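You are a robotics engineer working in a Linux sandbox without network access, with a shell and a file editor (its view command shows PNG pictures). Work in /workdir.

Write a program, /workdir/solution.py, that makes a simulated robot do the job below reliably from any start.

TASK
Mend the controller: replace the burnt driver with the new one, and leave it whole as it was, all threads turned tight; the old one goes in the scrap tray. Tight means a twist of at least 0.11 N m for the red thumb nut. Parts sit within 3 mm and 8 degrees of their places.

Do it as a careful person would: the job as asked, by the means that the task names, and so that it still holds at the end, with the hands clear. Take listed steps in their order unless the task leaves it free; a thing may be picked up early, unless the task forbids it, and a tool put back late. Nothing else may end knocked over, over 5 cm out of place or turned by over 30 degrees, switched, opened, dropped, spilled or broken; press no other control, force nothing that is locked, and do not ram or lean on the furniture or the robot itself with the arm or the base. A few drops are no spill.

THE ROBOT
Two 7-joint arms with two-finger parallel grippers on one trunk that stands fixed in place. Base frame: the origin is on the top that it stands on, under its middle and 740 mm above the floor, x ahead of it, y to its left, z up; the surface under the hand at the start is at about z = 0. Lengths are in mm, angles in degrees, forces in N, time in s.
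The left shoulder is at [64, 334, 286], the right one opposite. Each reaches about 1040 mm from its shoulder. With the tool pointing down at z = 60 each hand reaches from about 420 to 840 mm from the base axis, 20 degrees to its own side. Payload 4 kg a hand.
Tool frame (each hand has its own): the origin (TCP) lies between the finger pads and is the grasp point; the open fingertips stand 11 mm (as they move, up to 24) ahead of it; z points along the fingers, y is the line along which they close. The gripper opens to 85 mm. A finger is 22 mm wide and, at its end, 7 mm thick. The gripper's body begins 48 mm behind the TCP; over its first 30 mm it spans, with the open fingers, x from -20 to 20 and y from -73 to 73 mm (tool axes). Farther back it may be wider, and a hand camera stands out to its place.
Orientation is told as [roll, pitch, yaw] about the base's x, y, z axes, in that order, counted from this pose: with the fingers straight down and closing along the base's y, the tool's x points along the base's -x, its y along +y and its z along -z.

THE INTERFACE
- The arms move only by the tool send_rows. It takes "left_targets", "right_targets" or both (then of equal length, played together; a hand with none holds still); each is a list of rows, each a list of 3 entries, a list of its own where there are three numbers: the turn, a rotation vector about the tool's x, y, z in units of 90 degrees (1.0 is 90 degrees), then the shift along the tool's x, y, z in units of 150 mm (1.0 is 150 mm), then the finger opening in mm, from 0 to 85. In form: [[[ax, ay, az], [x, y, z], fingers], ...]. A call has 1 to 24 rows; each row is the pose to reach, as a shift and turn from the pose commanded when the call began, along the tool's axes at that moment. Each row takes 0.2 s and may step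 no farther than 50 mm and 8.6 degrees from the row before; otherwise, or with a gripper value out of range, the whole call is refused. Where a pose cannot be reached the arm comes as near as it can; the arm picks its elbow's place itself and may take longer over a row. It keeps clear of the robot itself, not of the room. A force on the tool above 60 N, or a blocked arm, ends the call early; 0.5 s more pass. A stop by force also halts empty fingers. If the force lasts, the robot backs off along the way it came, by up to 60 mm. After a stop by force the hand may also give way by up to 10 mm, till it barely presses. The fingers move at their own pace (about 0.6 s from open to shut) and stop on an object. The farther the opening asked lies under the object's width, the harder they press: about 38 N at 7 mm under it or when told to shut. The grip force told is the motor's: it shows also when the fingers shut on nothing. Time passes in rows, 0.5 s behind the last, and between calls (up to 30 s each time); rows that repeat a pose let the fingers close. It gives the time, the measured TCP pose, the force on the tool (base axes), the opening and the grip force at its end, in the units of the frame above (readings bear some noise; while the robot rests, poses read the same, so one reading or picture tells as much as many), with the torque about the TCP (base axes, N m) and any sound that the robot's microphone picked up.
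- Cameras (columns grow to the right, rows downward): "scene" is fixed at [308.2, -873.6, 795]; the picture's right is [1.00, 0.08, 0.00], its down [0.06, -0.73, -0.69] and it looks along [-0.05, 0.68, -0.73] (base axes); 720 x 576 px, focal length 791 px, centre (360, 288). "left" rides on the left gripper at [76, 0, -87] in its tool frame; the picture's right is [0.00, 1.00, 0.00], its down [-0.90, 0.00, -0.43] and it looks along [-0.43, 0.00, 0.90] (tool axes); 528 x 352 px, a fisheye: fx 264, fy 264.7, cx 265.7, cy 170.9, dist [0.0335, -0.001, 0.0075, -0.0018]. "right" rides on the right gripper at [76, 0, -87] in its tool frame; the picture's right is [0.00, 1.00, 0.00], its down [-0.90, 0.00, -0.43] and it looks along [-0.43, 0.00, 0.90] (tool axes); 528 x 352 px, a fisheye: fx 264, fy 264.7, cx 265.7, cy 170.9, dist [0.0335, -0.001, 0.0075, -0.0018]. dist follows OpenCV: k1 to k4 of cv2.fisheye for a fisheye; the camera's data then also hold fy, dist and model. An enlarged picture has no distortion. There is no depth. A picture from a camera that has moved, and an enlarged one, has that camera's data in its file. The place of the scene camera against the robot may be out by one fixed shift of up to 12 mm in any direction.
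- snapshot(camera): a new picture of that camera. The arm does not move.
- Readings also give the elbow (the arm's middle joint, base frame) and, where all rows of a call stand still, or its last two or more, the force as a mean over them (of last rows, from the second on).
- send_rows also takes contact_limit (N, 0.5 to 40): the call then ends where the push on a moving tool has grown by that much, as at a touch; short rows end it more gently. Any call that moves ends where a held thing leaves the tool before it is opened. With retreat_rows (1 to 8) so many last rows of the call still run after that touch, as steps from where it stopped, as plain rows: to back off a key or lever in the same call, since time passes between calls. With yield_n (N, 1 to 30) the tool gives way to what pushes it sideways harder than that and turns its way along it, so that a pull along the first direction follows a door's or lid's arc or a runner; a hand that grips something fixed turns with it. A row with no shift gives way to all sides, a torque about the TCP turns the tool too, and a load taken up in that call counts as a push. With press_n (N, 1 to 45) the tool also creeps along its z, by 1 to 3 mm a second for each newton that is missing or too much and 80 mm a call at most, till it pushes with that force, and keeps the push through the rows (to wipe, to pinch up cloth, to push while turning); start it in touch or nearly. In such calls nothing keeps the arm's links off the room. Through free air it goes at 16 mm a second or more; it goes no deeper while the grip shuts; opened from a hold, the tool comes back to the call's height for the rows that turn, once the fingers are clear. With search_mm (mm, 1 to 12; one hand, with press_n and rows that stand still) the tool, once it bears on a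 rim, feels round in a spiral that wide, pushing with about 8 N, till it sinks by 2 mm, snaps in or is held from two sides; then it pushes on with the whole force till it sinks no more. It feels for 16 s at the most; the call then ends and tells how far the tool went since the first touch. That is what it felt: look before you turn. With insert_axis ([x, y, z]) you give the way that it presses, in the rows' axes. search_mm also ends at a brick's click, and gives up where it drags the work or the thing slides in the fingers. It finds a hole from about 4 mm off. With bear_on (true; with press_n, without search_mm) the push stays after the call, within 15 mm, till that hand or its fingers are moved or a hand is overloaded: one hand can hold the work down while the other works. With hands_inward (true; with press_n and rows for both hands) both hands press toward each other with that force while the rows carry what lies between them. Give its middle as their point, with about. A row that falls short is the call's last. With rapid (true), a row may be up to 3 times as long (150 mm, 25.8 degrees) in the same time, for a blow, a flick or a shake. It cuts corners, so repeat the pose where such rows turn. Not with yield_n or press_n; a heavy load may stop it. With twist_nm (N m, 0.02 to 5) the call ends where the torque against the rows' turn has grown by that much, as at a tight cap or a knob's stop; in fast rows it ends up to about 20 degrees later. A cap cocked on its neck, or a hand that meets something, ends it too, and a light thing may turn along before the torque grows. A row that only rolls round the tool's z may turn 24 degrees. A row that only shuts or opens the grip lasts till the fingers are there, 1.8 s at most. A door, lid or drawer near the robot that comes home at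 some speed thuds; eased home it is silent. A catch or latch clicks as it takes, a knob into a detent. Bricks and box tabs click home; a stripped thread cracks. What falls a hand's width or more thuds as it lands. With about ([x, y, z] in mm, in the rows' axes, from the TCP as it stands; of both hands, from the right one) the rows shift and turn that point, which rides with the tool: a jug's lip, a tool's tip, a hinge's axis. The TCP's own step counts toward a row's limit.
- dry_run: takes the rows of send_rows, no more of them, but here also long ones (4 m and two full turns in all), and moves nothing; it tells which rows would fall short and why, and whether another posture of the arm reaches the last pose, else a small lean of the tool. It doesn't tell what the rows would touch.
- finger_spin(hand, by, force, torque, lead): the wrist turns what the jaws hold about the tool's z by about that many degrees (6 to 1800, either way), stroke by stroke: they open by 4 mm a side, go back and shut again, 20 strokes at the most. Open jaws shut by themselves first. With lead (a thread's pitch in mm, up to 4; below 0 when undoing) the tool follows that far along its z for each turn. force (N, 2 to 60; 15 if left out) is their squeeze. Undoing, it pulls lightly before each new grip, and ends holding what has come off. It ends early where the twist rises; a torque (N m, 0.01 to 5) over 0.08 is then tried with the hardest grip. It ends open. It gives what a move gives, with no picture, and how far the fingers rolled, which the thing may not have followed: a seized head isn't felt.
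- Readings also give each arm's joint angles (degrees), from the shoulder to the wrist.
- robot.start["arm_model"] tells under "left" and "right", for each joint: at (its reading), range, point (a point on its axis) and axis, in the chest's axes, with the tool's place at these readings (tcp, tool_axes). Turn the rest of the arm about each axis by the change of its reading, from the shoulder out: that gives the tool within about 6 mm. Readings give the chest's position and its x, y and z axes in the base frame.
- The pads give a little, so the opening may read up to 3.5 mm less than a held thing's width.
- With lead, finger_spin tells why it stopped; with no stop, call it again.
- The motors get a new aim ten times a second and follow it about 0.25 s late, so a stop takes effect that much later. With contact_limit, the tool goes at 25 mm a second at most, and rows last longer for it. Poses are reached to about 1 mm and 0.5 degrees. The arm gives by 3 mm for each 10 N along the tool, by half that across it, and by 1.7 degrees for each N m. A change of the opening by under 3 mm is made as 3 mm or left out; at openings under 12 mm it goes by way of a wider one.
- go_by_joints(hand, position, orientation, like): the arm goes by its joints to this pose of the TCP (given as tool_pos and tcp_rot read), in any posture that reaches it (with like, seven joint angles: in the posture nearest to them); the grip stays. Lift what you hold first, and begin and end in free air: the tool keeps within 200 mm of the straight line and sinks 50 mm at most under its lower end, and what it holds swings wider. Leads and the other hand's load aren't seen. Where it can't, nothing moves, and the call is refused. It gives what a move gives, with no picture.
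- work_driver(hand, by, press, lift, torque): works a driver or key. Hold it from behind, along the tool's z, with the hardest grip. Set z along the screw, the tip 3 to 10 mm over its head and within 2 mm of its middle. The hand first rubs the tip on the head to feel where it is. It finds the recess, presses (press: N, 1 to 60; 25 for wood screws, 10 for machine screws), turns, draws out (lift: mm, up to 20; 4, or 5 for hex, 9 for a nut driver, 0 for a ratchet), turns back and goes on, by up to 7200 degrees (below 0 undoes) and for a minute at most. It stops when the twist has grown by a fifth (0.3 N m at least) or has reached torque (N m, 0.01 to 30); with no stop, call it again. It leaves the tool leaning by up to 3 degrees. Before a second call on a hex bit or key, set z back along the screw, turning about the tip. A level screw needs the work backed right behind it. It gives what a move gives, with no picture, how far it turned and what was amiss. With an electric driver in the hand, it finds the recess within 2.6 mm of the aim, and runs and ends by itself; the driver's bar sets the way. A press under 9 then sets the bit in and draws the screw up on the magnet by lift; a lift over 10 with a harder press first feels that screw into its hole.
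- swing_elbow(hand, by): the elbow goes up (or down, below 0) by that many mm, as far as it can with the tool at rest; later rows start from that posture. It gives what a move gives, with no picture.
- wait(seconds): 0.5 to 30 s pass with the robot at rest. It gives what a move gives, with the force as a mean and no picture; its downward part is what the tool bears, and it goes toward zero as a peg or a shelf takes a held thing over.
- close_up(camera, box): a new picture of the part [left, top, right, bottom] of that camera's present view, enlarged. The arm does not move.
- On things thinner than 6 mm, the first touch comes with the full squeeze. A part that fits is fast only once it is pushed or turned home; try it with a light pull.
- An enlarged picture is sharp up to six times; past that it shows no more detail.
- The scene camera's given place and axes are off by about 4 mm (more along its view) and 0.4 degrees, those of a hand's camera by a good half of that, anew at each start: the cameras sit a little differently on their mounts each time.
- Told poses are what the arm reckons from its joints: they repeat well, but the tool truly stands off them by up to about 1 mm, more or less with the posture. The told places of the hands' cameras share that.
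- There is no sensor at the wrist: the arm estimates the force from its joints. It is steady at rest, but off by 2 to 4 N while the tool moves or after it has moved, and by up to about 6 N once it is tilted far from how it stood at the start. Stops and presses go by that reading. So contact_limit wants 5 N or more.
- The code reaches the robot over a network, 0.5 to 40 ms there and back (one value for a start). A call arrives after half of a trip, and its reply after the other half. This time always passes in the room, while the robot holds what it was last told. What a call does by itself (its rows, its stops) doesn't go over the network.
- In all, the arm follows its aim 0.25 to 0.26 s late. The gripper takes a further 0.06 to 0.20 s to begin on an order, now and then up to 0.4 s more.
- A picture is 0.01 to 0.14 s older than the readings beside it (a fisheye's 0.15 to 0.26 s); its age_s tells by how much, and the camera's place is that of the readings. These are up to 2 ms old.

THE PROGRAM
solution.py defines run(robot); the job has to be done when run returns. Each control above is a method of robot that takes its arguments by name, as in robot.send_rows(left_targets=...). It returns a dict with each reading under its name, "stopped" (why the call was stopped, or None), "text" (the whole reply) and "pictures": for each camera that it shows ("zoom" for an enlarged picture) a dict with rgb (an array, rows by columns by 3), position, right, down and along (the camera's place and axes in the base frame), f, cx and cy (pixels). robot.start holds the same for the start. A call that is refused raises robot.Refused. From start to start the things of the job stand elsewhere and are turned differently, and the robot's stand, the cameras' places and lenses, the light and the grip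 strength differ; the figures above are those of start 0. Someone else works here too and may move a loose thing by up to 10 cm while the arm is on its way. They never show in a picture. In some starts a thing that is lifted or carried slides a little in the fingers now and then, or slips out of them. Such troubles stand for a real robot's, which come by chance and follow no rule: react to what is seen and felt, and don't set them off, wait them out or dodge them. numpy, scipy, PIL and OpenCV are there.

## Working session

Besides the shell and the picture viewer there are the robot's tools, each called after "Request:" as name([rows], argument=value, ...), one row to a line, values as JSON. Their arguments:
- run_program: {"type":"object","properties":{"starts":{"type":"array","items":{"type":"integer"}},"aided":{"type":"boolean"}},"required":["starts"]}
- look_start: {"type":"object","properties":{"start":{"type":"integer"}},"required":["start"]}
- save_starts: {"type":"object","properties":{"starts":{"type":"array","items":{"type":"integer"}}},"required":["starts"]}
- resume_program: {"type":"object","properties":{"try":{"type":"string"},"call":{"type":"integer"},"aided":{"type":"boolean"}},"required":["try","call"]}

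Start 0 reads:
clock: 0.0
left_tool_pos: [374.0, -35.4, 266.2]
left_tcp_rot: [-0.1, 0.1, 0.0]
left_wrist_force: [0.0, 0.0, 0.0]
left_wrist_torque: [0.0, 0.0, 0.0]
left_opening: 85.3
left_finger_force: 0.0
left_joint angles: [41.6, 26.1, -11.7, 80.9, 5.2, 73.5, 126.4]
left_elbow: [201.0, 211.9, 664.1]
right_tool_pos: [466.0, -536.2, 329.5]
right_tcp_rot: [0.0, -0.1, 0.1]
right_wrist_force: [0.0, 0.0, 0.0]
right_wrist_torque: [0.0, 0.0, 0.0]
right_opening: 85.3
right_finger_force: 0.1
right_joint angles: [-2.4, 21.9, 37.5, 78.8, -13.3, 83.7, -140.6]
right_elbow: [220.1, -342.9, 675.1]
chest position: [-0.0, -0.0, 285.8]
chest axes: [[1.0, -0.0002, 0.0], [0.0002, 1.0, 0.0], [0.0, 0.0, 1.0]]
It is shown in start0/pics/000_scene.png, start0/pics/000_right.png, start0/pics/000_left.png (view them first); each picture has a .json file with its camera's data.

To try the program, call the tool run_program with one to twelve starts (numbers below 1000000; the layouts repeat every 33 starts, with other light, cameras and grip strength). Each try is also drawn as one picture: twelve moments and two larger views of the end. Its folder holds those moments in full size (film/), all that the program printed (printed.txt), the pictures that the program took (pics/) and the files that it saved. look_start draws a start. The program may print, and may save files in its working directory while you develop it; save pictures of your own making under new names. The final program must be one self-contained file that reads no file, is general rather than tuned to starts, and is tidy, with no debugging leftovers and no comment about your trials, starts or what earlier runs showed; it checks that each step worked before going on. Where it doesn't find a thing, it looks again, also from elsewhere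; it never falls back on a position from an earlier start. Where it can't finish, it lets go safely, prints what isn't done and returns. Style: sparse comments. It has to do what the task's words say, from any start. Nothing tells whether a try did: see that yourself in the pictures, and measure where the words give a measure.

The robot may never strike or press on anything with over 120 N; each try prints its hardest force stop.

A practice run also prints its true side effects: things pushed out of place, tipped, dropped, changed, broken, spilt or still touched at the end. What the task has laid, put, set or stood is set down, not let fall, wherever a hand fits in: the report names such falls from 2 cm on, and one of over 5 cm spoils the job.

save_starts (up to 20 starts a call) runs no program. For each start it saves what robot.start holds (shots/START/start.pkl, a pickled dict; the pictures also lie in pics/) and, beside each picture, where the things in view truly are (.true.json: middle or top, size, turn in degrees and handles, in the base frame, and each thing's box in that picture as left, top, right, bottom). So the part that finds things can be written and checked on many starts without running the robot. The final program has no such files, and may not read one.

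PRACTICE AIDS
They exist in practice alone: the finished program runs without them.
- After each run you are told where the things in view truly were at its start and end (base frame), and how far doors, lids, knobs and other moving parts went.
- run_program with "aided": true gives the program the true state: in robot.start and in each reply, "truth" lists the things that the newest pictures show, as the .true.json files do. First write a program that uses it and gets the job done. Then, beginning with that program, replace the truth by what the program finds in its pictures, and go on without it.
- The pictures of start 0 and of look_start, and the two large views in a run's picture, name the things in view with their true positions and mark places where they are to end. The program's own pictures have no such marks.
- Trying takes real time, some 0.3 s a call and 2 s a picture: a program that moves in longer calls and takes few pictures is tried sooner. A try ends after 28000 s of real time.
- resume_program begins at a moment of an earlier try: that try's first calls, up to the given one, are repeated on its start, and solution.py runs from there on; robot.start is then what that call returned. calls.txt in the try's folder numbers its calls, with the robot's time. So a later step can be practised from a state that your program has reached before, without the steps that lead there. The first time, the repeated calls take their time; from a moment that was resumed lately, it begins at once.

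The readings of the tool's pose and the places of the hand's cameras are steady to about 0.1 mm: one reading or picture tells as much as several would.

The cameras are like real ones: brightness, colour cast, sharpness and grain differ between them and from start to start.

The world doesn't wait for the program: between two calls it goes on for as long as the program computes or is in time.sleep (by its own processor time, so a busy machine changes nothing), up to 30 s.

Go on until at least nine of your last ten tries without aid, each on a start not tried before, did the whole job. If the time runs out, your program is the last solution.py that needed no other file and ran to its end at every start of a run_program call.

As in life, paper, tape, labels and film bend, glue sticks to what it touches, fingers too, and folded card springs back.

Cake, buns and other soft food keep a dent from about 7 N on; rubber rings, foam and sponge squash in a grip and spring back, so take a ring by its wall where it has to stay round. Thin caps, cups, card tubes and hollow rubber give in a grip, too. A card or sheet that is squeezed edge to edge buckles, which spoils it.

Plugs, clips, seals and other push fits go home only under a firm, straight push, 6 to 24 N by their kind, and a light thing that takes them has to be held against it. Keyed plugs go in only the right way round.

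```bash
cd /workdir; ls -laR . | head -50; cat start0/pics/*.json
```

```text
.:
total 16
drwxr-xr-x  4 agent agent 4096 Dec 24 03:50 .
drwxr-xr-x 22 root  root  4096 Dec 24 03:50 ..
drwxr-xr-x  2 agent agent 4096 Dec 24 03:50 pics
drwxr-xr-x  3 agent agent 4096 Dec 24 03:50 start0

./pics:
total 8
drwxr-xr-x 2 agent agent 4096 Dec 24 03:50 .
drwxr-xr-x 4 agent agent 4096 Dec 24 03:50 ..

./start0:
total 12
drwxr-xr-x 3 agent agent 4096 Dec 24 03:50 .
drwxr-xr-x 4 agent agent 4096 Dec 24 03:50 ..
drwxr-xr-x 2 agent agent 4096 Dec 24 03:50 pics

./start0/pics:
total 1136
drwxr-xr-x 2 agent agent   4096 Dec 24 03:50 .
drwxr-xr-x 3 agent agent   4096 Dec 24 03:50 ..
-rw-r--r-- 1 agent agent    264 Jan  1  1970 000_left.json
-rw-r--r-- 1 agent agent 323429 Jan  1  1970 000_left.png
-rw-r--r-- 1 agent agent    268 Jan  1  1970 000_right.json
-rw-r--r-- 1 agent agent 233268 Jan  1  1970 000_right.png
-rw-r--r-- 1 agent agent    195 Jan  1  1970 000_scene.json
-rw-r--r-- 1 agent agent 584261 Jan  1  1970 000_scene.png
{"position": [298.8, -34.7, 352.7], "right": [-0.0003, 1.0, -0.0002], "down": [0.9033, 0.0003, 0.429], "along": [0.429, 0.0, -0.9033], "f": 264.0, "cx": 265.7, "cy": 170.9, "fy": 264.7, "dist": [0.0335, -0.001, 0.0075, -0.0018], "model": "fisheye", "age_s": 0.242}{"position": [391.0, -537.1, 415.9], "right": [-0.0021, 1.0, 0.001], "down": [0.9023, 0.0014, 0.4312], "along": [0.4312, 0.0018, -0.9023], "f": 264.0, "cx": 265.7, "cy": 170.9, "fy": 264.7, "dist": [0.0335, -0.001, 0.0075, -0.0018], "model": "fisheye", "age_s": 0.178}{"position": [308.2, -873.6, 795.0], "right": [0.9971, 0.0757, 0.0], "down": [0.0551, -0.7253, -0.6862], "along": [-0.0519, 0.6843, -0.7274], "f": 791.3, "cx": 360.0, "cy": 288.0, "age_s": 0.093}
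```

View /workdir/start0/pics/000_scene.png

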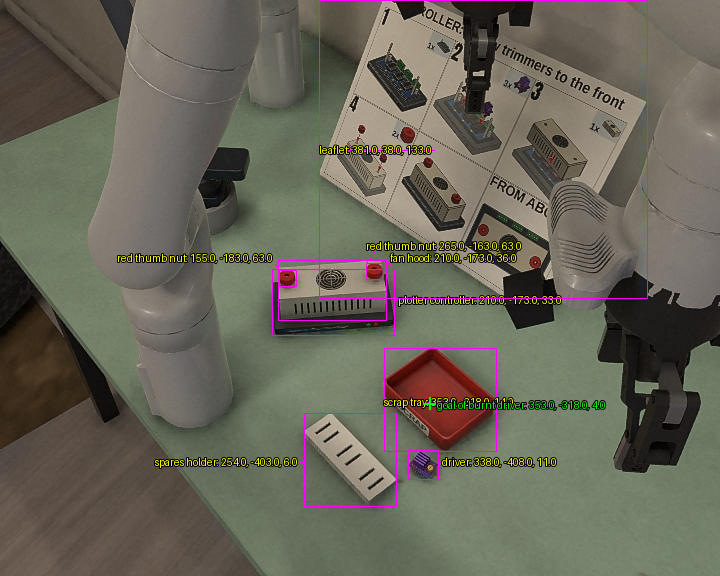

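View /workdir/start0/pics/000_right.png

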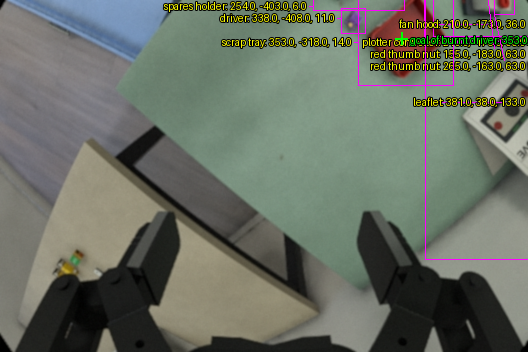

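View /workdir/start0/pics/000_left.png

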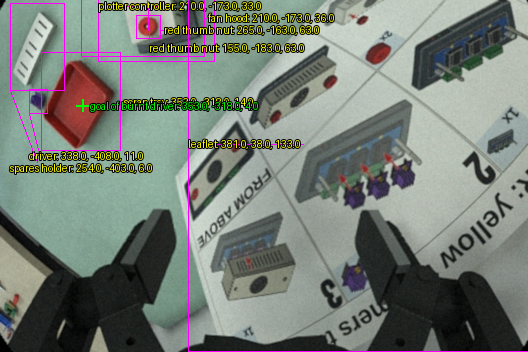

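Request:
save_starts(starts=[0,1,2,3,4,5,6,7,8,9,10,11,12,13,14,15,16,17,18,19])

```text
shots/0: start.pkl, pics/000_scene.true.json, pics/000_right.true.json, pics/000_left.true.json
shots/1: start.pkl, pics/000_scene.true.json, pics/000_right.true.json, pics/000_left.true.json
shots/2: start.pkl, pics/000_scene.true.json, pics/000_right.true.json, pics/000_left.true.json
shots/3: start.pkl, pics/000_scene.true.json, pics/000_right.true.json, pics/000_left.true.json
shots/4: start.pkl, pics/000_scene.true.json, pics/000_right.true.json, pics/000_left.true.json
shots/5: start.pkl, pics/000_scene.true.json, pics/000_right.true.json, pics/000_left.true.json
start 6: the simulator could not run this start; take another
shots/7: start.pkl, pics/000_scene.true.json, pics/000_right.true.json, pics/000_left.true.json
shots/8: start.pkl, pics/000_scene.true.json, pics/000_right.true.json, pics/000_left.true.json
shots/9: start.pkl, pics/000_scene.true.json, pics/000_right.true.json, pics/000_left.true.json
shots/10: start.pkl, pics/000_scene.true.json, pics/000_right.true.json, pics/000_left.true.json
shots/11: start.pkl, pics/000_scene.true.json, pics/000_right.true.json, pics/000_left.true.json
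shots/12: start.pkl, pics/000_scene.true.json, pics/000_right.true.json, pics/000_left.true.json
shots/13: start.pkl, pics/000_scene.true.json, pics/000_right.true.json, pics/000_left.true.json
shots/14: start.pkl, pics/000_scene.true.json, pics/000_right.true.json, pics/000_left.true.json
shots/15: start.pkl, pics/000_scene.true.json, pics/000_right.true.json, pics/000_left.true.json
shots/16: start.pkl, pics/000_scene.true.json, pics/000_right.true.json, pics/000_left.true.json
shots/17: start.pkl, pics/000_scene.true.json, pics/000_right.true.json, pics/000_left.true.json
shots/18: start.pkl, pics/000_scene.true.json, pics/000_right.true.json, pics/000_left.true.json
shots/19: start.pkl, pics/000_scene.true.json, pics/000_right.true.json, pics/000_left.true.json
```

Request:
look_start(start=1)

```text
clock: 0.0
left_tool_pos: [376.3, -13.2, 276.5]
left_tcp_rot: [0.0, 0.0, 0.0]
left_wrist_force: [0.0, 0.0, 0.0]
left_wrist_torque: [0.0, 0.0, 0.0]
left_opening: 85.3
left_finger_force: 0.1
left_joint angles: [42.6, 23.4, -6.9, 82.8, 2.8, 74.1, 130.3]
left_elbow: [186.0, 222.0, 672.0]
right_tool_pos: [357.7, -539.8, 333.9]
right_tcp_rot: [0.0, 0.0, -0.1]
right_wrist_force: [0.0, 0.0, 0.0]
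right_wrist_torque: [0.0, 0.0, 0.0]
right_opening: 85.3
right_finger_force: 0.0
right_joint angles: [-13.6, 7.5, 25.2, 93.9, -3.3, 79.3, -140.7]
right_elbow: [114.7, -350.0, 703.0]
chest position: [0.0, -0.1, 285.6]
chest axes: [[1.0, -0.0004, 0.0], [0.0004, 1.0, 0.0], [0.0, 0.0, 1.0]]
pictures: runs/002_start1/pics/000_scene.png, runs/002_start1/pics/000_right.png, runs/002_start1/pics/000_left.png
```

```bash
nproc; free -g; python3 -c "import cv2, numpy, scipy, sys; print(cv2.__version__, numpy.__version__, scipy.__version__, sys.version)"; pip list 2>/dev/null
```

```text
2
               total        used        free      shared  buff/cache   available
Mem:               3           0           3           0           0           3
Swap:              0           0           0
4.12.0 2.3.5 1.16.1 3.13.15 (main, Aug  5 2026, 12:25:43) [GCC 15.3.0]
```

```bash
cd /workdir; cat shots/0/pics/000_scene.true.json; echo; python3 -c "
import pickle
d=pickle.load(open('shots/0/start.pkl','rb'))
for k,v in d.items():
    if k=='pictures':
        for c,p in v.items(): print(c,{a:(b if a!='rgb' else b.shape) for a,b in p.items()})
    else: print(k,':',v)
"
```

```text
{"time_s": 0.0, "things": [{"name": "plotter controller", "centre": [210.0, -173.0, 33.0], "size": [156.0, 84.0, 66.0], "yaw": 11.0, "tilt": 0, "foot_top_z": [0.0, 66.0], "box": [272, 269, 394, 335]}, {"name": "fan hood", "centre": [210.0, -173.0, 36.0], "size": [136.0, 56.0, 40.0], "yaw": 11.0, "tilt": 0, "foot_top_z": [16.0, 56.0], "box": [278, 260, 386, 320]}, {"name": "driver", "centre": [338.0, -408.0, 11.0], "size": [21.0, 26.0, 22.0], "yaw": 57.0, "tilt": 0, "foot_top_z": [0.0, 22.0], "box": [408, 450, 438, 479]}, {"name": "red thumb nut", "centre": [155.0, -183.0, 63.0], "size": [21.0, 21.0, 13.0], "yaw":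 11.0, "tilt": 0, "foot_top_z": [56.0, 69.0], "box": [279, 270, 296, 286]}, {"name": "red thumb nut", "centre": [265.0, -163.0, 63.0], "size": [21.0, 21.0, 13.0], "yaw": 11.0, "tilt": 0, "foot_top_z": [56.0, 69.0], "box": [366, 263, 383, 279]}, {"name": "scrap tray", "top": [353.0, -318.0, 4.0], "size": [100.0, 74.0], "yaw": -45.0}, {"name": "leaflet", "centre": [381.0, 38.0, 133.0], "size": [420.0, 193.0, 265.0], "yaw": -41.0, "tilt": 0, "foot_top_z": [0.0, 265.0], "box": [319, 0, 647, 298]}, {"name": "scrap tray", "centre": [353.0, -318.0, 14.0], "size": [110.0, 85.0, 28.0], "yaw": -45.0, "tilt": 0, "foot_top_z": [0.0, 28.0], "box": [384, 348, 496, 451]}, {"name": "spares holder", "centre": [254.0, -403.0, 6.0], "size": [116.0, 40.0, 12.0], "yaw": -45.0, "tilt": 0, "foot_top_z": [0.0, 12.0], "box": [304, 413, 396, 506]}]}
stopped : None
text : clock: 0.0
left_tool_pos: [374.0, -35.4, 266.2]
left_tcp_rot: [-0.1, 0.1, 0.0]
left_wrist_force: [0.0, 0.0, 0.0]
left_wrist_torque: [0.0, 0.0, 0.0]
left_opening: 85.3
left_finger_force: 0.0
left_joint angles: [41.6, 26.1, -11.7, 80.9, 5.2, 73.5, 126.4]
left_elbow: [201.0, 211.9, 664.1]
right_tool_pos: [466.0, -536.2, 329.5]
right_tcp_rot: [0.0, -0.1, 0.1]
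right_wrist_force: [0.0, 0.0, 0.0]
right_wrist_torque: [0.0, 0.0, 0.0]
right_opening: 85.3
right_finger_force: 0.1
right_joint angles: [-2.4, 21.9, 37.5, 78.8, -13.3, 83.7, -140.6]
right_elbow: [220.1, -342.9, 675.1]
chest position: [-0.0, -0.0, 285.8]
chest axes: [[1.0, -0.0002, 0.0], [0.0002, 1.0, 0.0], [0.0, 0.0, 1.0]]
clock : 0.0
left_tool_pos : [374.0, -35.4, 266.2]
left_tcp_rot : [-0.1, 0.1, 0.0]
left_wrist_force : [0.0, 0.0, 0.0]
left_wrist_torque : [0.0, 0.0, 0.0]
left_opening : 85.3
left_finger_force : 0.0
left_joint angles : [41.6, 26.1, -11.7, 80.9, 5.2, 73.5, 126.4]
left_elbow : [201.0, 211.9, 664.1]
right_tool_pos : [466.0, -536.2, 329.5]
right_tcp_rot : [0.0, -0.1, 0.1]
right_wrist_force : [0.0, 0.0, 0.0]
right_wrist_torque : [0.0, 0.0, 0.0]
right_opening : 85.3
right_finger_force : 0.1
right_joint angles : [-2.4, 21.9, 37.5, 78.8, -13.3, 83.7, -140.6]
right_elbow : [220.1, -342.9, 675.1]
chest position : [-0.0, -0.0, 285.8]
chest axes : [[1.0, -0.0002, 0.0], [0.0002, 1.0, 0.0], [0.0, 0.0, 1.0]]
scene {'position': array([ 308.2, -873.6,  795. ]), 'right': array([0.9971, 0.0757, 0.    ]), 'down': array([ 0.0551, -0.7253, -0.6862]), 'along': array([-0.0519,  0.6843, -0.7274]), 'f': 791.3, 'cx': 360.0, 'cy': 288.0, 'age_s': 0.093, 'rgb': (576, 720, 3)}
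right {'position': array([ 391. , -537.1,  415.9]), 'right': array([-0.0021,  1.    ,  0.001 ]), 'down': array([0.9023, 0.0014, 0.4312]), 'along': array([ 0.4312,  0.0018, -0.9023]), 'f': 264.0, 'cx': 265.7, 'cy': 170.9, 'fy': 264.7, 'dist': array([ 0.0335, -0.001 ,  0.0075, -0.0018]), 'model': 'fisheye', 'age_s': 0.178, 'rgb': (352, 528, 3)}
left {'position': array([298.8, -34.7, 352.7]), 'right': array([-3.e-04,  1.e+00, -2.e-04]), 'down': array([9.033e-01, 3.000e-04, 4.290e-01]), 'along': array([ 0.429 ,  0.    , -0.9033]), 'f': 264.0, 'cx': 265.7, 'cy': 170.9, 'fy': 264.7, 'dist': array([ 0.0335, -0.001 ,  0.0075, -0.0018]), 'model': 'fisheye', 'age_s': 0.242, 'rgb': (352, 528, 3)}
arm_model : {'left': {'at': [41.61, 26.08, -11.68, 80.93, 5.22, 73.52, 126.4], 'range': [[-175.0, 175.0], [-126.0, 126.0], [-175.0, 175.0], [2.0, 145.0], [-175.0, 175.0], [-117.0, 117.0], [-175.0, 175.0]], 'point': [[60.0, 330.0, -128.3], [63.6, 334.0, 0.0], [137.0, 277.4, 189.0], [201.1, 212.1, 378.5], [314.6, 47.2, 320.0], [374.7, -34.7, 290.0], [374.3, -35.0, 122.5]], 'axis': [[0.0, 0.0, -1.0], [0.6641, 0.7477, 0.0], [0.3287, -0.2919, 0.8982], [0.7862, 0.6115, -0.089], [0.5685, -0.7723, -0.2835], [0.805, 0.5933, -0.0018], [-0.0014, -0.0012, -1.0]], 'slides': [False, False, False, False, False, False, False], 'tcp': [374.1, -35.2, -19.5], 'tool_axes': [[-1.0, 0.0002, 0.0014], [0.0002, 1.0, -0.0012], [-0.0014, -0.0012, -1.0]]}, 'right': {'at': [-2.39, 21.87, 37.51, 78.77, -13.27, 83.69, -140.58], 'range': [[-175.0, 175.0], [-126.0, 126.0], [-175.0, 175.0], [2.0, 145.0], [-175.0, 175.0], [-117.0, 117.0], [-175.0, 175.0]], 'point': [[60.0, -330.0, -128.3], [59.8, -335.4, 0.0], [137.8, -345.0, 195.3], [219.9, -343.4, 389.1], [384.0, -469.8, 364.9], [465.6, -536.4, 353.3], [465.9, -536.1, 185.9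]], 'axis': [[0.0, 0.0, 1.0], [0.0417, 0.9991, 0.0], [-0.3722, 0.0155, -0.928], [0.5978, 0.7689, -0.2268], [-0.7689, 0.63, 0.1092], [0.6339, 0.7734, 0.0014], [-0.0014, -0.0006, 1.0]], 'slides': [False, False, False, False, False, False, False], 'tcp': [466.1, -536.0, 43.8], 'tool_axes': [[-1.0, -0.0014, -0.0014], [-0.0014, 1.0, 0.0006], [0.0014, 0.0006, -1.0]]}}
```

View /workdir/runs/002_start1/pics/000_scene.png

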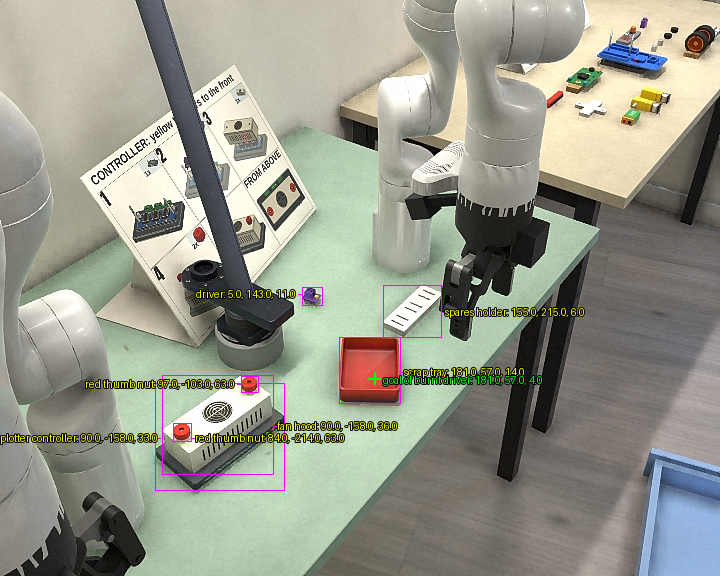

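Request:
save_starts(starts=[20,21,22,23,24,25,26,27,28,29,30,31,32,39])

```text
start 20: the simulator could not run this start; take another
shots/21: start.pkl, pics/000_scene.true.json, pics/000_right.true.json, pics/000_left.true.json
shots/22: start.pkl, pics/000_scene.true.json, pics/000_right.true.json, pics/000_left.true.json
shots/23: start.pkl, pics/000_scene.true.json, pics/000_right.true.json, pics/000_left.true.json
shots/24: start.pkl, pics/000_scene.true.json, pics/000_right.true.json, pics/000_left.true.json
shots/25: start.pkl, pics/000_scene.true.json, pics/000_right.true.json, pics/000_left.true.json
shots/26: start.pkl, pics/000_scene.true.json, pics/000_right.true.json, pics/000_left.true.json
shots/27: start.pkl, pics/000_scene.true.json, pics/000_right.true.json, pics/000_left.true.json
shots/28: start.pkl, pics/000_scene.true.json, pics/000_right.true.json, pics/000_left.true.json
shots/29: start.pkl, pics/000_scene.true.json, pics/000_right.true.json, pics/000_left.true.json
shots/30: start.pkl, pics/000_scene.true.json, pics/000_right.true.json, pics/000_left.true.json
shots/31: start.pkl, pics/000_scene.true.json, pics/000_right.true.json, pics/000_left.true.json
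shots/32: start.pkl, pics/000_scene.true.json, pics/000_right.true.json, pics/000_left.true.json
start 39: the simulator could not run this start; take another
```

```bash
cd /workdir; mkdir -p dev; cat > dev/survey.py <<'E'
import pickle, json, glob, os, numpy as np, cv2
from PIL import Image
ss=sorted(int(os.path.basename(p)) for p in glob.glob('shots/*'))
ims=[]
for s in ss:
    d=pickle.load(open(f'shots/{s}/start.pkl','rb'))
    th={}
    for c in ['scene','left','right']:
        for t in json.load(open(f'shots/{s}/pics/000_{c}.true.json'))['things']:
            if 'centre' in t: th[(t['name'],tuple(t['centre']))]=t
    print('START',s,'cam',d['pictures']['scene']['position'],'f',d['pictures']['scene']['f'],'L',d['left_tool_pos'],d['left_tcp_rot'],'R',d['right_tool_pos'], 'bases',d['arm_model']['left']['point'][0],d['arm_model']['right']['point'][0], d['chest position'])
    for k,t in th.items(): print('    ',t['name'],t['centre'],t['size'],t['yaw'],t['tilt'])
    im=d['pictures']['scene']['rgb'].copy()
    cv2.putText(im,str(s),(10,40),0,1.3,(255,255,0),3)
    ims.append(im)
for i in range(0,len(ims),6):
    g=ims[i:i+6]
    while len(g)<6: g.append(np.zeros_like(g[0]))
    Image.fromarray(np.vstack([np.hstack(g[:3]),np.hstack(g[3:])])).save(f'pics/m{i//6}.jpg',quality=90)
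E
python3 dev/survey.py
```

```text
START 0 cam [ 308.2 -873.6  795. ] f 791.3 L [374.0, -35.4, 266.2] [-0.1, 0.1, 0.0] R [466.0, -536.2, 329.5] bases [60.0, 330.0, -128.3] [60.0, -330.0, -128.3] [-0.0, -0.0, 285.8]
     plotter controller [210.0, -173.0, 33.0] [156.0, 84.0, 66.0] 11.0 0
     fan hood [210.0, -173.0, 36.0] [136.0, 56.0, 40.0] 11.0 0
     driver [338.0, -408.0, 11.0] [21.0, 26.0, 22.0] 57.0 0
     red thumb nut [155.0, -183.0, 63.0] [21.0, 21.0, 13.0] 11.0 0
     red thumb nut [265.0, -163.0, 63.0] [21.0, 21.0, 13.0] 11.0 0
     leaflet [381.0, 38.0, 133.0] [420.0, 193.0, 265.0] -41.0 0
     scrap tray [353.0, -318.0, 14.0] [110.0, 85.0, 28.0] -45.0 0
     spares holder [254.0, -403.0, 6.0] [116.0, 40.0, 12.0] -45.0 0
START 1 cam [ 648.5 -618.4  832.4] f 791.3 L [376.3, -13.2, 276.5] [0.0, 0.0, 0.0] R [357.7, -539.8, 333.9] bases [60.0, 330.0, -128.3] [60.0, -330.0, -128.3] [0.0, -0.1, 285.6]
     plotter controller [90.0, -158.0, 33.0] [156.0, 84.0, 66.0] 83.0 0
     fan hood [90.0, -158.0, 36.0] [136.0, 56.0, 40.0] 83.0 0
     driver [5.0, 143.0, 11.0] [21.0, 26.0, 22.0] 101.0 0
     red thumb nut [84.0, -214.0, 63.0] [21.0, 21.0, 13.0] 83.0 0
     red thumb nut [97.0, -103.0, 63.0] [21.0, 21.0, 13.0] 83.0 0
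     scrap tray [181.0, 57.0, 14.0] [110.0, 85.0, 28.0] 124.0 0
     spares holder [155.0, 215.0, 6.0] [116.0, 40.0, 12.0] 90.0 0
START 2 cam [ 394.4 1143.5  980.4] f 791.3 L [469.9, 534.8, 250.4] [0.0, 0.0, 0.1] R [373.2, 50.1, 342.1] bases [60.0, 330.0, -128.3] [60.0, -330.0, -128.3] [0.1, 0.0, 285.7]
     plotter controller [297.0, 413.0, 33.0] [156.0, 84.0, 66.0] -115.0 0
     fan hood [297.0, 413.0, 36.0] [136.0, 56.0, 40.0] -115.0 0
     driver [250.0, 174.0, 11.0] [21.0, 26.0, 22.0] -141.0 0
     red thumb nut [321.0, 463.0, 63.0] [21.0, 21.0, 13.0] -115.0 0
     red thumb nut [273.0, 362.0, 63.0] [21.0, 21.0, 13.0] -115.0 0
     leaflet [388.0, 79.0, 133.0] [420.0, 193.0, 265.0] -130.0 0
     scrap tray [156.0, 125.0, 14.0] [110.0, 85.0, 28.0] 115.0 0
START 3 cam [ 347.  -994.1  584.3] f 766.9 L [368.8, -74.5, 351.8] [0.0, 0.0, 0.0] R [442.7, -506.3, 278.1] bases [60.0, 330.0, -128.3] [60.0, -330.0, -128.3] [-0.0, -0.1, 285.7]
     plotter controller [199.0, -236.0, 33.0] [156.0, 84.0, 66.0] -77.0 0
     fan hood [199.0, -236.0, 36.0] [136.0, 56.0, 40.0] -77.0 0
     driver [276.0, -358.0, 11.0] [21.0, 26.0, 22.0] -27.0 0
     red thumb nut [186.0, -182.0, 63.0] [21.0, 21.0, 13.0] -77.0 0
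     red thumb nut [211.0, -291.0, 63.0] [21.0, 21.0, 13.0] -77.0 0
     leaflet [371.0, -123.0, 133.0] [420.0, 193.0, 265.0] -46.0 0
     scrap tray [404.0, -403.0, 14.0] [110.0, 85.0, 28.0] 115.0 0
     spares holder [325.0, -474.0, 6.0] [116.0, 40.0, 12.0] -45.0 0
START 4 cam [-189.1 -382.7  776.8] f 707.8 L [467.4, 543.7, 247.3] [0.0, 0.1, -0.1] R [452.4, 83.4, 311.8] bases [60.0, 330.0, -128.3] [60.0, -330.0, -128.3] [-0.0, 0.2, 285.9]
     plotter controller [132.0, 133.0, 33.0] [156.0, 84.0, 66.0] -163.0 0
     fan hood [132.0, 133.0, 36.0] [136.0, 56.0, 40.0] -163.0 0
     driver [157.0, 38.0, 11.0] [21.0, 26.0, 22.0] 28.0 0
     red thumb nut [186.0, 149.0, 63.0] [21.0, 21.0, 13.0] -163.0 0
     red thumb nut [79.0, 117.0, 63.0] [21.0, 21.0, 13.0] -163.0 0
     leaflet [472.0, 164.0, 133.0] [420.0, 193.0, 265.0] -77.0 0
     scrap tray [225.0, -75.0, 14.0] [110.0, 85.0, 28.0] -90.0 0
START 5 cam [-621.7   90.7  836.2] f 791.3 L [426.8, 602.0, 302.5] [-0.1, -0.1, 0.1] R [376.7, 9.4, 251.4] bases [60.0, 330.0, -128.3] [60.0, -330.0, -128.3] [0.1, -0.0, 285.8]
     plotter controller [325.0, 297.0, 33.0] [156.0, 84.0, 66.0] -75.0 0
     fan hood [325.0, 297.0, 36.0] [136.0, 56.0, 40.0] -75.0 0
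     driver [238.0, 149.0, 11.0] [21.0, 26.0, 22.0] -130.0 0
     red thumb nut [311.0, 352.0, 63.0] [21.0, 21.0, 13.0] -75.0 0
     red thumb nut [339.0, 243.0, 63.0] [21.0, 21.0, 13.0] -75.0 0
     leaflet [468.0, 80.0, 133.0] [420.0, 193.0, 265.0] -137.0 0
     scrap tray [128.0, 111.0, 14.0] [110.0, 85.0, 28.0] -76.0 0
START 7 cam [ 670.9 -590.   732.1] f 791.3 L [588.2, 47.5, 266.7] [-0.1, 0.0, -0.1] R [496.3, -302.8, 244.0] bases [60.0, 330.0, -128.3] [60.0, -330.0, -128.3] [-0.1, -0.1, 285.9]
     plotter controller [137.0, -90.0, 33.0] [156.0, 84.0, 66.0] 101.0 0
     fan hood [137.0, -90.0, 36.0] [136.0, 56.0, 40.0] 101.0 0
     driver [133.0, 37.0, 11.0] [21.0, 26.0, 22.0] 151.0 0
     red thumb nut [147.0, -145.0, 63.0] [21.0, 21.0, 13.0] 101.0 0
     red thumb nut [126.0, -35.0, 63.0] [21.0, 21.0, 13.0] 101.0 0
START 8 cam [ 743.6 -382.2  749. ] f 553.9 L [537.0, 439.1, 300.2] [0.0, 0.0, -0.1] R [374.1, -39.8, 278.4] bases [60.0, 330.0, -128.3] [60.0, -330.0, -128.3] [-0.1, 0.2, 286.0]
     plotter controller [143.0, -44.0, 33.0] [156.0, 84.0, 66.0] 104.0 0
     fan hood [143.0, -44.0, 36.0] [136.0, 56.0, 40.0] 104.0 0
     driver [225.0, 201.0, 11.0] [21.0, 26.0, 22.0] -91.0 0
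     red thumb nut [156.0, -98.0, 63.0] [21.0, 21.0, 13.0] 104.0 0
     red thumb nut [129.0, 10.0, 63.0] [21.0, 21.0, 13.0] 104.0 0
     spares holder [155.0, 215.0, 6.0] [116.0, 40.0, 12.0] 90.0 0
START 9 cam [-455.5 -115.6 1034.9] f 791.3 L [374.4, -35.9, 279.6] [0.0, 0.0, 0.0] R [415.4, -635.2, 282.3] bases [60.0, 330.0, -128.3] [60.0, -330.0, -128.3] [-0.0, -0.1, 285.7]
     plotter controller [269.0, -243.0, 33.0] [156.0, 84.0, 66.0] -19.0 0
     fan hood [269.0, -243.0, 36.0] [136.0, 56.0, 40.0] -19.0 0
     driver [189.0, -385.0, 11.0] [21.0, 26.0, 22.0] -34.0 0
     red thumb nut [216.0, -224.0, 63.0] [21.0, 21.0, 13.0] -19.0 0
     red thumb nut [322.0, -261.0, 63.0] [21.0, 21.0, 13.0] -19.0 0
     leaflet [451.0, -126.0, 133.0] [420.0, 193.0, 265.0] -45.0 0
     spares holder [325.0, -474.0, 6.0] [116.0, 40.0, 12.0] -45.0 0
     scrap tray [393.0, -383.0, 14.0] [110.0, 85.0, 28.0] -120.0 0
START 10 cam [565.5 497.9 688.8] f 791.3 L [376.1, -6.3, 270.9] [0.0, 0.0, 0.0] R [477.7, -494.6, 333.2] bases [60.0, 330.0, -128.3] [60.0, -330.0, -128.3] [-0.0, -0.1, 285.8]
     plotter controller [184.0, -52.0, 33.0] [156.0, 84.0, 66.0] 137.0 0
     fan hood [184.0, -52.0, 36.0] [136.0, 56.0, 40.0] 137.0 0
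     driver [23.0, -236.0, 11.0] [21.0, 26.0, 22.0] -90.0 0
     red thumb nut [225.0, -90.0, 63.0] [21.0, 21.0, 13.0] 137.0 0
     red thumb nut [143.0, -14.0, 63.0] [21.0, 21.0, 13.0] 137.0 0
     spares holder [155.0, 115.0, 6.0] [116.0, 40.0, 12.0] 90.0 0
START 11 cam [-378.4  -56.4  607.7] f 781.9 L [372.1, -56.7, 277.9] [0.0, 0.0, 0.0] R [419.2, -569.5, 277.3] bases [60.0, 330.0, -128.3] [60.0, -330.0, -128.3] [0.1, -0.2, 285.9]
     plotter controller [101.0, -138.0, 33.0] [156.0, 84.0, 66.0] -20.0 0
     fan hood [101.0, -138.0, 36.0] [136.0, 56.0, 40.0] -20.0 0
     driver [306.0, -275.0, 11.0] [21.0, 26.0, 22.0] -89.0 0
     red thumb nut [48.0, -119.0, 63.0] [21.0, 21.0, 13.0] -20.0 0
     red thumb nut [153.0, -157.0, 63.0] [21.0, 21.0, 13.0] -20.0 0
     leaflet [521.0, -66.0, 133.0] [420.0, 193.0, 265.0] -43.0 0
     spares holder [325.0, -474.0, 6.0] [116.0, 40.0, 12.0] -45.0 0
     scrap tray [366.0, -371.0, 14.0] [110.0, 85.0, 28.0] -54.0 0
START 12 cam [ 341.  -903.3  773.7] f 791.3 L [452.5, -81.6, 346.0] [0.0, 0.0, 0.0] R [490.1, -537.9, 245.1] bases [60.0, 330.0, -128.3] [60.0, -330.0, -128.3] [-0.0, 0.1, 285.8]
     plotter controller [233.0, -300.0, 33.0] [156.0, 84.0, 66.0] -94.0 0
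     fan hood [233.0, -300.0, 36.0] [136.0, 56.0, 40.0] -94.0 0
     driver [375.0, -263.0, 11.0] [21.0, 26.0, 22.0] 28.0 0
     red thumb nut [236.0, -245.0, 63.0] [21.0, 21.0, 13.0] -94.0 0
     red thumb nut [229.0, -356.0, 63.0] [21.0, 21.0, 13.0] -94.0 0
     leaflet [447.0, -87.0, 133.0] [420.0, 193.0, 265.0] -56.0 0
     scrap tray [424.0, -389.0, 14.0] [110.0, 85.0, 28.0] -45.0 0
     spares holder [325.0, -474.0, 6.0] [116.0, 40.0, 12.0] -45.0 0
START 13 cam [ -66.1 -206.4  830.8] f 596.2 L [417.7, 467.3, 288.9] [-0.1, -0.2, 0.0] R [370.2, 67.7, 221.8] bases [60.0, 330.0, -128.3] [60.0, -330.0, -128.3] [-0.0, 0.0, 285.9]
     plotter controller [263.0, 233.0, 33.0] [156.0, 84.0, 66.0] -81.0 0
     fan hood [263.0, 233.0, 36.0] [136.0, 56.0, 40.0] -81.0 0
     driver [150.0, 268.0, 11.0] [21.0, 26.0, 22.0] -115.0 0
     red thumb nut [255.0, 289.0, 63.0] [21.0, 21.0, 13.0] -81.0 0
     red thumb nut [272.0, 178.0, 63.0] [21.0, 21.0, 13.0] -81.0 0
     leaflet [494.0, 161.0, 133.0] [420.0, 193.0, 265.0] -84.0 0
     scrap tray [196.0, -17.0, 14.0] [110.0, 85.0, 28.0] -172.0 0
     spares holder [95.0, -65.0, 6.0] [116.0, 40.0, 12.0] -90.0 0
START 14 cam [-203.9 -248.2  922.8] f 646.7 L [483.3, 521.9, 346.1] [-0.1, -0.1, 0.0] R [370.9, 66.2, 260.3] bases [60.0, 330.0, -128.3] [60.0, -330.0, -128.3] [0.0, -0.1, 285.9]
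     plotter controller [202.0, 142.0, 33.0] [156.0, 84.0, 66.0] -19.0 0
     fan hood [202.0, 142.0, 36.0] [136.0, 56.0, 40.0] -19.0 0
     driver [36.0, 81.0, 11.0] [21.0, 26.0, 22.0] -158.0 0
     red thumb nut [149.0, 160.0, 63.0] [21.0, 21.0, 13.0] -19.0 0
     red thumb nut [256.0, 124.0, 63.0] [21.0, 21.0, 13.0] -19.0 0
     leaflet [500.0, 22.0, 133.0] [420.0, 193.0, 265.0] -98.0 0
     scrap tray [240.0, -26.0, 14.0] [110.0, 85.0, 28.0] 65.0 0
     spares holder [95.0, -165.0, 6.0] [116.0, 40.0, 12.0] -90.0 0
START 15 cam [ 301.1 -817.1  769.7] f 791.3 L [372.2, -52.8, 246.9] [0.0, 0.0, -0.1] R [406.6, -477.2, 312.7] bases [60.0, 330.0, -128.3] [60.0, -330.0, -128.3] [-0.1, -0.0, 285.9]
     plotter controller [286.0, -216.0, 33.0] [156.0, 84.0, 66.0] -20.0 0
     fan hood [286.0, -216.0, 36.0] [136.0, 56.0, 40.0] -20.0 0
     driver [192.0, -355.0, 11.0] [21.0, 26.0, 22.0] 64.0 0
     red thumb nut [233.0, -197.0, 63.0] [21.0, 21.0, 13.0] -20.0 0
     red thumb nut [339.0, -235.0, 63.0] [21.0, 21.0, 13.0] -20.0 0
     leaflet [539.0, -71.0, 133.0] [420.0, 193.0, 265.0] -45.0 0
     scrap tray [394.0, -415.0, 14.0] [110.0, 85.0, 28.0] 142.0 0
     spares holder [325.0, -474.0, 6.0] [116.0, 40.0, 12.0] -45.0 0
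START 16 cam [  229.8 -1173.2  1109.4] f 791.3 L [373.0, -51.3, 341.0] [0.0, 0.0, 0.1] R [442.6, -607.9, 313.0] bases [60.0, 330.0, -128.3] [60.0, -330.0, -128.3] [0.1, -0.0, 285.9]
     plotter controller [242.0, -274.0, 33.0] [156.0, 84.0, 66.0] -30.0 0
     fan hood [242.0, -274.0, 36.0] [136.0, 56.0, 40.0] -30.0 0
     driver [174.0, -414.0, 11.0] [21.0, 26.0, 22.0] 158.0 0
     red thumb nut [193.0, -246.0, 63.0] [21.0, 21.0, 13.0] -30.0 0
     red thumb nut [290.0, -301.0, 63.0] [21.0, 21.0, 13.0] -30.0 0
     leaflet [467.0, -110.0, 133.0] [420.0, 193.0, 265.0] -53.0 0
     spares holder [325.0, -474.0, 6.0] [116.0, 40.0, 12.0] -45.0 0
     scrap tray [393.0, -378.0, 14.0] [110.0, 85.0, 28.0] 2.0 0
START 17 cam [ 643.9 -742.6  787.7] f 649.8 L [372.9, -51.1, 282.9] [0.0, 0.0, 0.0] R [403.8, -577.4, 331.5] bases [60.0, 330.0, -128.3] [60.0, -330.0, -128.3] [0.2, 0.1, 285.8]
     plotter controller [206.0, -260.0, 33.0] [156.0, 84.0, 66.0] -62.0 0
     fan hood [206.0, -260.0, 36.0] [136.0, 56.0, 40.0] -62.0 0
     driver [178.0, -468.0, 11.0] [21.0, 26.0, 22.0] 110.0 0
     red thumb nut [179.0, -211.0, 63.0] [21.0, 21.0, 13.0] -62.0 0
     red thumb nut [232.0, -310.0, 63.0] [21.0, 21.0, 13.0] -62.0 0
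     leaflet [390.0, -29.0, 133.0] [420.0, 193.0, 265.0] -30.0 0
     spares holder [325.0, -474.0, 6.0] [116.0, 40.0, 12.0] -45.0 0
     scrap tray [358.0, -348.0, 14.0] [110.0, 85.0, 28.0] 129.0 0
START 18 cam [  205.8 -1117.1   595.8] f 791.3 L [372.0, -54.2, 252.0] [-0.1, 0.0, -0.1] R [430.2, -617.5, 300.1] bases [60.0, 330.0, -128.3] [60.0, -330.0, -128.3] [0.1, -0.1, 285.8]
     plotter controller [276.0, -201.0, 33.0] [156.0, 84.0, 66.0] -59.0 0
     fan hood [276.0, -201.0, 36.0] [136.0, 56.0, 40.0] -59.0 0
     driver [458.0, -424.0, 11.0] [21.0, 26.0, 22.0] -5.0 0
     red thumb nut [247.0, -153.0, 63.0] [21.0, 21.0, 13.0] -59.0 0
     red thumb nut [306.0, -249.0, 63.0] [21.0, 21.0, 13.0] -59.0 0
     leaflet [419.0, -28.0, 133.0] [420.0, 193.0, 265.0] -56.0 0
     spares holder [325.0, -474.0, 6.0] [116.0, 40.0, 12.0] -45.0 0
     scrap tray [192.0, -351.0, 14.0] [110.0, 85.0, 28.0] 130.0 0
START 19 cam [-260.9 -413.2  673.7] f 737.7 L [465.8, 591.6, 252.0] [0.1, 0.0, -0.1] R [375.1, 28.7, 350.1] bases [60.0, 330.0, -128.3] [60.0, -330.0, -128.3] [-0.1, -0.1, 285.7]
     plotter controller [201.0, 188.0, 33.0] [156.0, 84.0, 66.0] -142.0 0
     fan hood [201.0, 188.0, 36.0] [136.0, 56.0, 40.0] -142.0 0
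     driver [187.0, -142.0, 11.0] [21.0, 26.0, 22.0] -49.0 0
     red thumb nut [245.0, 222.0, 63.0] [21.0, 21.0, 13.0] -142.0 0
     red thumb nut [156.0, 153.0, 63.0] [21.0, 21.0, 13.0] -142.0 0
     leaflet [460.0, -56.0, 133.0] [420.0, 193.0, 265.0] -105.0 0
     scrap tray [230.0, -28.0, 14.0] [110.0, 85.0, 28.0] 14.0 0
START 21 cam [ 288.1 1009.1  609.9] f 688.5 L [499.3, 526.0, 261.6] [0.0, 0.1, 0.1] R [371.5, 59.1, 308.8] bases [60.0, 330.0, -128.3] [60.0, -330.0, -128.3] [-0.1, -0.1, 285.8]
     plotter controller [296.0, 407.0, 33.0] [156.0, 84.0, 66.0] -124.0 0
     fan hood [296.0, 407.0, 36.0] [136.0, 56.0, 40.0] -124.0 0
     driver [119.0, 235.0, 11.0] [21.0, 26.0, 22.0] -117.0 0
     red thumb nut [328.0, 453.0, 63.0] [21.0, 21.0, 13.0] -124.0 0
     red thumb nut [265.0, 360.0, 63.0] [21.0, 21.0, 13.0] -124.0 0
     leaflet [383.0, 149.0, 133.0] [420.0, 193.0, 265.0] -129.0 0
     scrap tray [83.0, 97.0, 14.0] [110.0, 85.0, 28.0] 46.0 0
START 22 cam [-209.7 -295.4  785.1] f 774.5 L [534.7, -96.1, 254.9] [0.0, 0.0, 0.0] R [377.0, -490.4, 339.9] bases [60.0, 330.0, -128.3] [60.0, -330.0, -128.3] [0.1, 0.0, 285.7]
     plotter controller [151.0, -181.0, 33.0] [156.0, 84.0, 66.0] -62.0 0
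     fan hood [151.0, -181.0, 36.0] [136.0, 56.0, 40.0] -62.0 0
     driver [234.0, -313.0, 11.0] [21.0, 26.0, 22.0] 99.0 0
     red thumb nut [125.0, -132.0, 63.0] [21.0, 21.0, 13.0] -62.0 0
     red thumb nut [178.0, -230.0, 63.0] [21.0, 21.0, 13.0] -62.0 0
     leaflet [535.0, -137.0, 133.0] [420.0, 193.0, 265.0] -34.0 0
     spares holder [325.0, -474.0, 6.0] [116.0, 40.0, 12.0] -45.0 0
     scrap tray [322.0, -267.0, 14.0] [110.0, 85.0, 28.0] 54.0 0
START 23 cam [  401.4 -1385.3  1224.2] f 791.3 L [373.7, -47.8, 332.5] [0.0, 0.0, 0.1] R [404.2, -432.3, 338.7] bases [60.0, 330.0, -128.3] [60.0, -330.0, -128.3] [0.1, 0.0, 285.8]
     plotter controller [180.0, -202.0, 33.0] [156.0, 84.0, 66.0] -86.0 0
     fan hood [180.0, -202.0, 36.0] [136.0, 56.0, 40.0] -86.0 0
     driver [338.0, -328.0, 11.0] [21.0, 26.0, 22.0] -111.0 0
     red thumb nut [175.0, -146.0, 63.0] [21.0, 21.0, 13.0] -86.0 0
     red thumb nut [184.0, -257.0, 63.0] [21.0, 21.0, 13.0] -86.0 0
     leaflet [328.0, -31.0, 133.0] [420.0, 193.0, 265.0] -52.0 0
     scrap tray [424.0, -389.0, 14.0] [110.0, 85.0, 28.0] -45.0 0
     spares holder [325.0, -474.0, 6.0] [116.0, 40.0, 12.0] -45.0 0
START 24 cam [  233.  -1035.6   734. ] f 692.2 L [370.1, -70.4, 351.4] [0.0, 0.0, 0.0] R [423.5, -596.7, 266.7] bases [60.0, 330.0, -128.3] [60.0, -330.0, -128.3] [-0.0, -0.0, 285.7]
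     plotter controller [194.0, -109.0, 33.0] [156.0, 84.0, 66.0] -46.0 0
     fan hood [194.0, -109.0, 36.0] [136.0, 56.0, 40.0] -46.0 0
     driver [312.0, -574.0, 11.0] [21.0, 26.0, 22.0] 58.0 0
     red thumb nut [155.0, -69.0, 63.0] [21.0, 21.0, 13.0] -46.0 0
     red thumb nut [233.0, -150.0, 63.0] [21.0, 21.0, 13.0] -46.0 0
     leaflet [334.0, 7.0, 133.0] [420.0, 193.0, 265.0] -46.0 0
     spares holder [325.0, -474.0, 6.0] [116.0, 40.0, 12.0] -45.0 0
     scrap tray [238.0, -320.0, 14.0] [110.0, 85.0, 28.0] -109.0 0
START 25 cam [-122.7 -277.4  889.6] f 691.9 L [367.9, 572.0, 351.3] [0.0, 0.0, 0.0] R [373.0, 49.3, 309.6] bases [60.0, 330.0, -128.3] [60.0, -330.0, -128.3] [-0.1, 0.1, 285.8]
     plotter controller [250.0, 198.0, 33.0] [156.0, 84.0, 66.0] -135.0 0
     fan hood [250.0, 198.0, 36.0] [136.0, 56.0, 40.0] -135.0 0
     driver [254.0, 32.0, 11.0] [21.0, 26.0, 22.0] -14.0 0
     red thumb nut [289.0, 238.0, 63.0] [21.0, 21.0, 13.0] -135.0 0
     red thumb nut [211.0, 158.0, 63.0] [21.0, 21.0, 13.0] -135.0 0
     leaflet [521.0, 45.0, 133.0] [420.0, 193.0, 265.0] -90.0 0
     spares holder [95.0, -65.0, 6.0] [116.0, 40.0, 12.0] -90.0 0
     scrap tray [79.0, 130.0, 14.0] [110.0, 85.0, 28.0] -33.0 0
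START 26 cam [ 398.6 1099.8 1090.8] f 791.3 L [446.5, 634.6, 261.9] [0.0, 0.0, -0.1] R [373.8, 42.9, 272.0] bases [60.0, 330.0, -128.3] [60.0, -330.0, -128.3] [-0.0, 0.0, 285.9]
     plotter controller [175.0, 137.0, 33.0] [156.0, 84.0, 66.0] 137.0 0
     fan hood [175.0, 137.0, 36.0] [136.0, 56.0, 40.0] 137.0 0
     driver [228.0, 420.0, 11.0] [21.0, 26.0, 22.0] 168.0 0
     red thumb nut [216.0, 99.0, 63.0] [21.0, 21.0, 13.0] 137.0 0
     red thumb nut [134.0, 175.0, 63.0] [21.0, 21.0, 13.0] 137.0 0
     spares holder [155.0, 315.0, 6.0] [116.0, 40.0, 12.0] 90.0 0
START 27 cam [-159.4 -354.6  764.2] f 704.7 L [418.9, 443.6, 288.1] [0.0, -0.1, 0.0] R [376.3, -10.7, 311.6] bases [60.0, 330.0, -128.3] [60.0, -330.0, -128.3] [0.0, 0.2, 285.8]
     plotter controller [234.0, 170.0, 33.0] [156.0, 84.0, 66.0] -47.0 0
     fan hood [235.0, 170.0, 36.0] [136.0, 56.0, 40.0] -47.0 0
     driver [140.0, 35.0, 11.0] [21.0, 26.0, 22.0] -15.0 0
     red thumb nut [196.0, 211.0, 63.0] [21.0, 21.0, 13.0] -47.0 0
     red thumb nut [273.0, 129.0, 63.0] [21.0, 21.0, 13.0] -47.0 0
     leaflet [481.0, 131.0, 133.0] [420.0, 193.0, 265.0] -80.0 0
     scrap tray [225.0, -75.0, 14.0] [110.0, 85.0, 28.0] -90.0 0
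     spares holder [95.0, -65.0, 6.0] [116.0, 40.0, 12.0] -90.0 0
START 28 cam [-245.5 -126.9  810.3] f 791.3 L [373.6, -46.2, 253.2] [0.1, 0.0, 0.0] R [439.9, -465.8, 312.5] bases [60.0, 330.0, -128.3] [60.0, -330.0, -128.3] [0.0, -0.1, 285.8]
     plotter controller [123.0, -90.0, 33.0] [156.0, 84.0, 66.0] 2.0 0
     fan hood [123.0, -90.0, 36.0] [136.0, 56.0, 40.0] 2.0 0
     driver [316.0, -368.0, 11.0] [21.0, 26.0, 22.0] -159.0 0
     red thumb nut [68.0, -92.0, 63.0] [21.0, 21.0, 13.0] 2.0 0
     red thumb nut [179.0, -88.0, 63.0] [21.0, 21.0, 13.0] 2.0 0
     leaflet [378.0, 44.0, 133.0] [420.0, 193.0, 265.0] -47.0 0
     scrap tray [283.0, -247.0, 14.0] [110.0, 85.0, 28.0] -16.0 0
     spares holder [254.0, -403.0, 6.0] [116.0, 40.0, 12.0] -45.0 0
START 29 cam [-855.2 -184.1 1246. ] f 791.3 L [372.6, -52.5, 241.8] [0.0, 0.0, 0.0] R [464.6, -592.0, 254.0] bases [60.0, 330.0, -128.3] [60.0, -330.0, -128.3] [0.0, 0.0, 285.7]
     plotter controller [153.0, -121.0, 33.0] [156.0, 84.0, 66.0] -92.0 0
     fan hood [153.0, -121.0, 36.0] [136.0, 56.0, 40.0] -92.0 0
     driver [432.0, -516.0, 11.0] [21.0, 26.0, 22.0] 11.0 0
     red thumb nut [154.0, -65.0, 63.0] [21.0, 21.0, 13.0] -92.0 0
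     red thumb nut [151.0, -177.0, 63.0] [21.0, 21.0, 13.0] -92.0 0
     leaflet [440.0, -73.0, 133.0] [420.0, 193.0, 265.0] -47.0 0
     spares holder [325.0, -474.0, 6.0] [116.0, 40.0, 12.0] -45.0 0
     scrap tray [356.0, -282.0, 14.0] [110.0, 85.0, 28.0] -78.0 0
START 30 cam [-545.2   25.3  929.6] f 791.3 L [542.3, -36.2, 304.5] [0.0, 0.0, 0.0] R [442.5, -528.6, 315.5] bases [60.0, 330.0, -128.3] [60.0, -330.0, -128.3] [-0.0, 0.0, 285.8]
     plotter controller [164.0, -94.0, 33.0] [156.0, 84.0, 66.0] -84.0 0
     fan hood [164.0, -94.0, 36.0] [136.0, 56.0, 40.0] -84.0 0
     driver [134.0, -224.0, 11.0] [21.0, 26.0, 22.0] 126.0 0
     red thumb nut [158.0, -39.0, 63.0] [21.0, 21.0, 13.0] -84.0 0
     red thumb nut [170.0, -150.0, 63.0] [21.0, 21.0, 13.0] -84.0 0
     leaflet [379.0, 12.0, 133.0] [420.0, 193.0, 265.0] -46.0 0
     scrap tray [318.0, -283.0, 14.0] [110.0, 85.0, 28.0] -45.0 0
     spares holder [219.0, -368.0, 6.0] [116.0, 40.0, 12.0] -45.0 0
START 31 cam [147.1 952.5 703.2] f 743.8 L [411.9, 598.5, 348.8] [0.0, -0.1, 0.0] R [373.5, 41.2, 301.6] bases [60.0, 330.0, -128.3] [60.0, -330.0, -128.3] [-0.0, -0.0, 285.9]
     plotter controller [306.0, 417.0, 33.0] [156.0, 84.0, 66.0] -118.0 0
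     fan hood [306.0, 417.0, 36.0] [136.0, 56.0, 40.0] -118.0 0
     driver [259.0, 178.0, 11.0] [21.0, 26.0, 22.0] 124.0 0
     red thumb nut [332.0, 466.0, 63.0] [21.0, 21.0, 13.0] -118.0 0
     red thumb nut [280.0, 367.0, 63.0] [21.0, 21.0, 13.0] -118.0 0
     leaflet [329.0, 28.0, 133.0] [420.0, 193.0, 265.0] -126.0 0
     scrap tray [148.0, 145.0, 14.0] [110.0, 85.0, 28.0] -9.0 0
START 32 cam [ -26.7 -252.7  833.2] f 682.8 L [452.1, 523.2, 298.2] [0.0, 0.0, 0.0] R [374.8, 33.0, 322.4] bases [60.0, 330.0, -128.3] [60.0, -330.0, -128.3] [-0.1, -0.1, 285.9]
     plotter controller [114.0, 181.0, 33.0] [156.0, 84.0, 66.0] -99.0 0
     fan hood [114.0, 181.0, 36.0] [136.0, 56.0, 40.0] -99.0 0
     driver [213.0, 14.0, 11.0] [21.0, 26.0, 22.0] 71.0 0
     red thumb nut [123.0, 236.0, 63.0] [21.0, 21.0, 13.0] -99.0 0
     red thumb nut [106.0, 126.0, 63.0] [21.0, 21.0, 13.0] -99.0 0
     leaflet [479.0, 181.0, 133.0] [420.0, 193.0, 265.0] -82.0 0
     scrap tray [261.0, 175.0, 14.0] [110.0, 85.0, 28.0] 119.0 0
     spares holder [95.0, -65.0, 6.0] [116.0, 40.0, 12.0] -90.0 0
```

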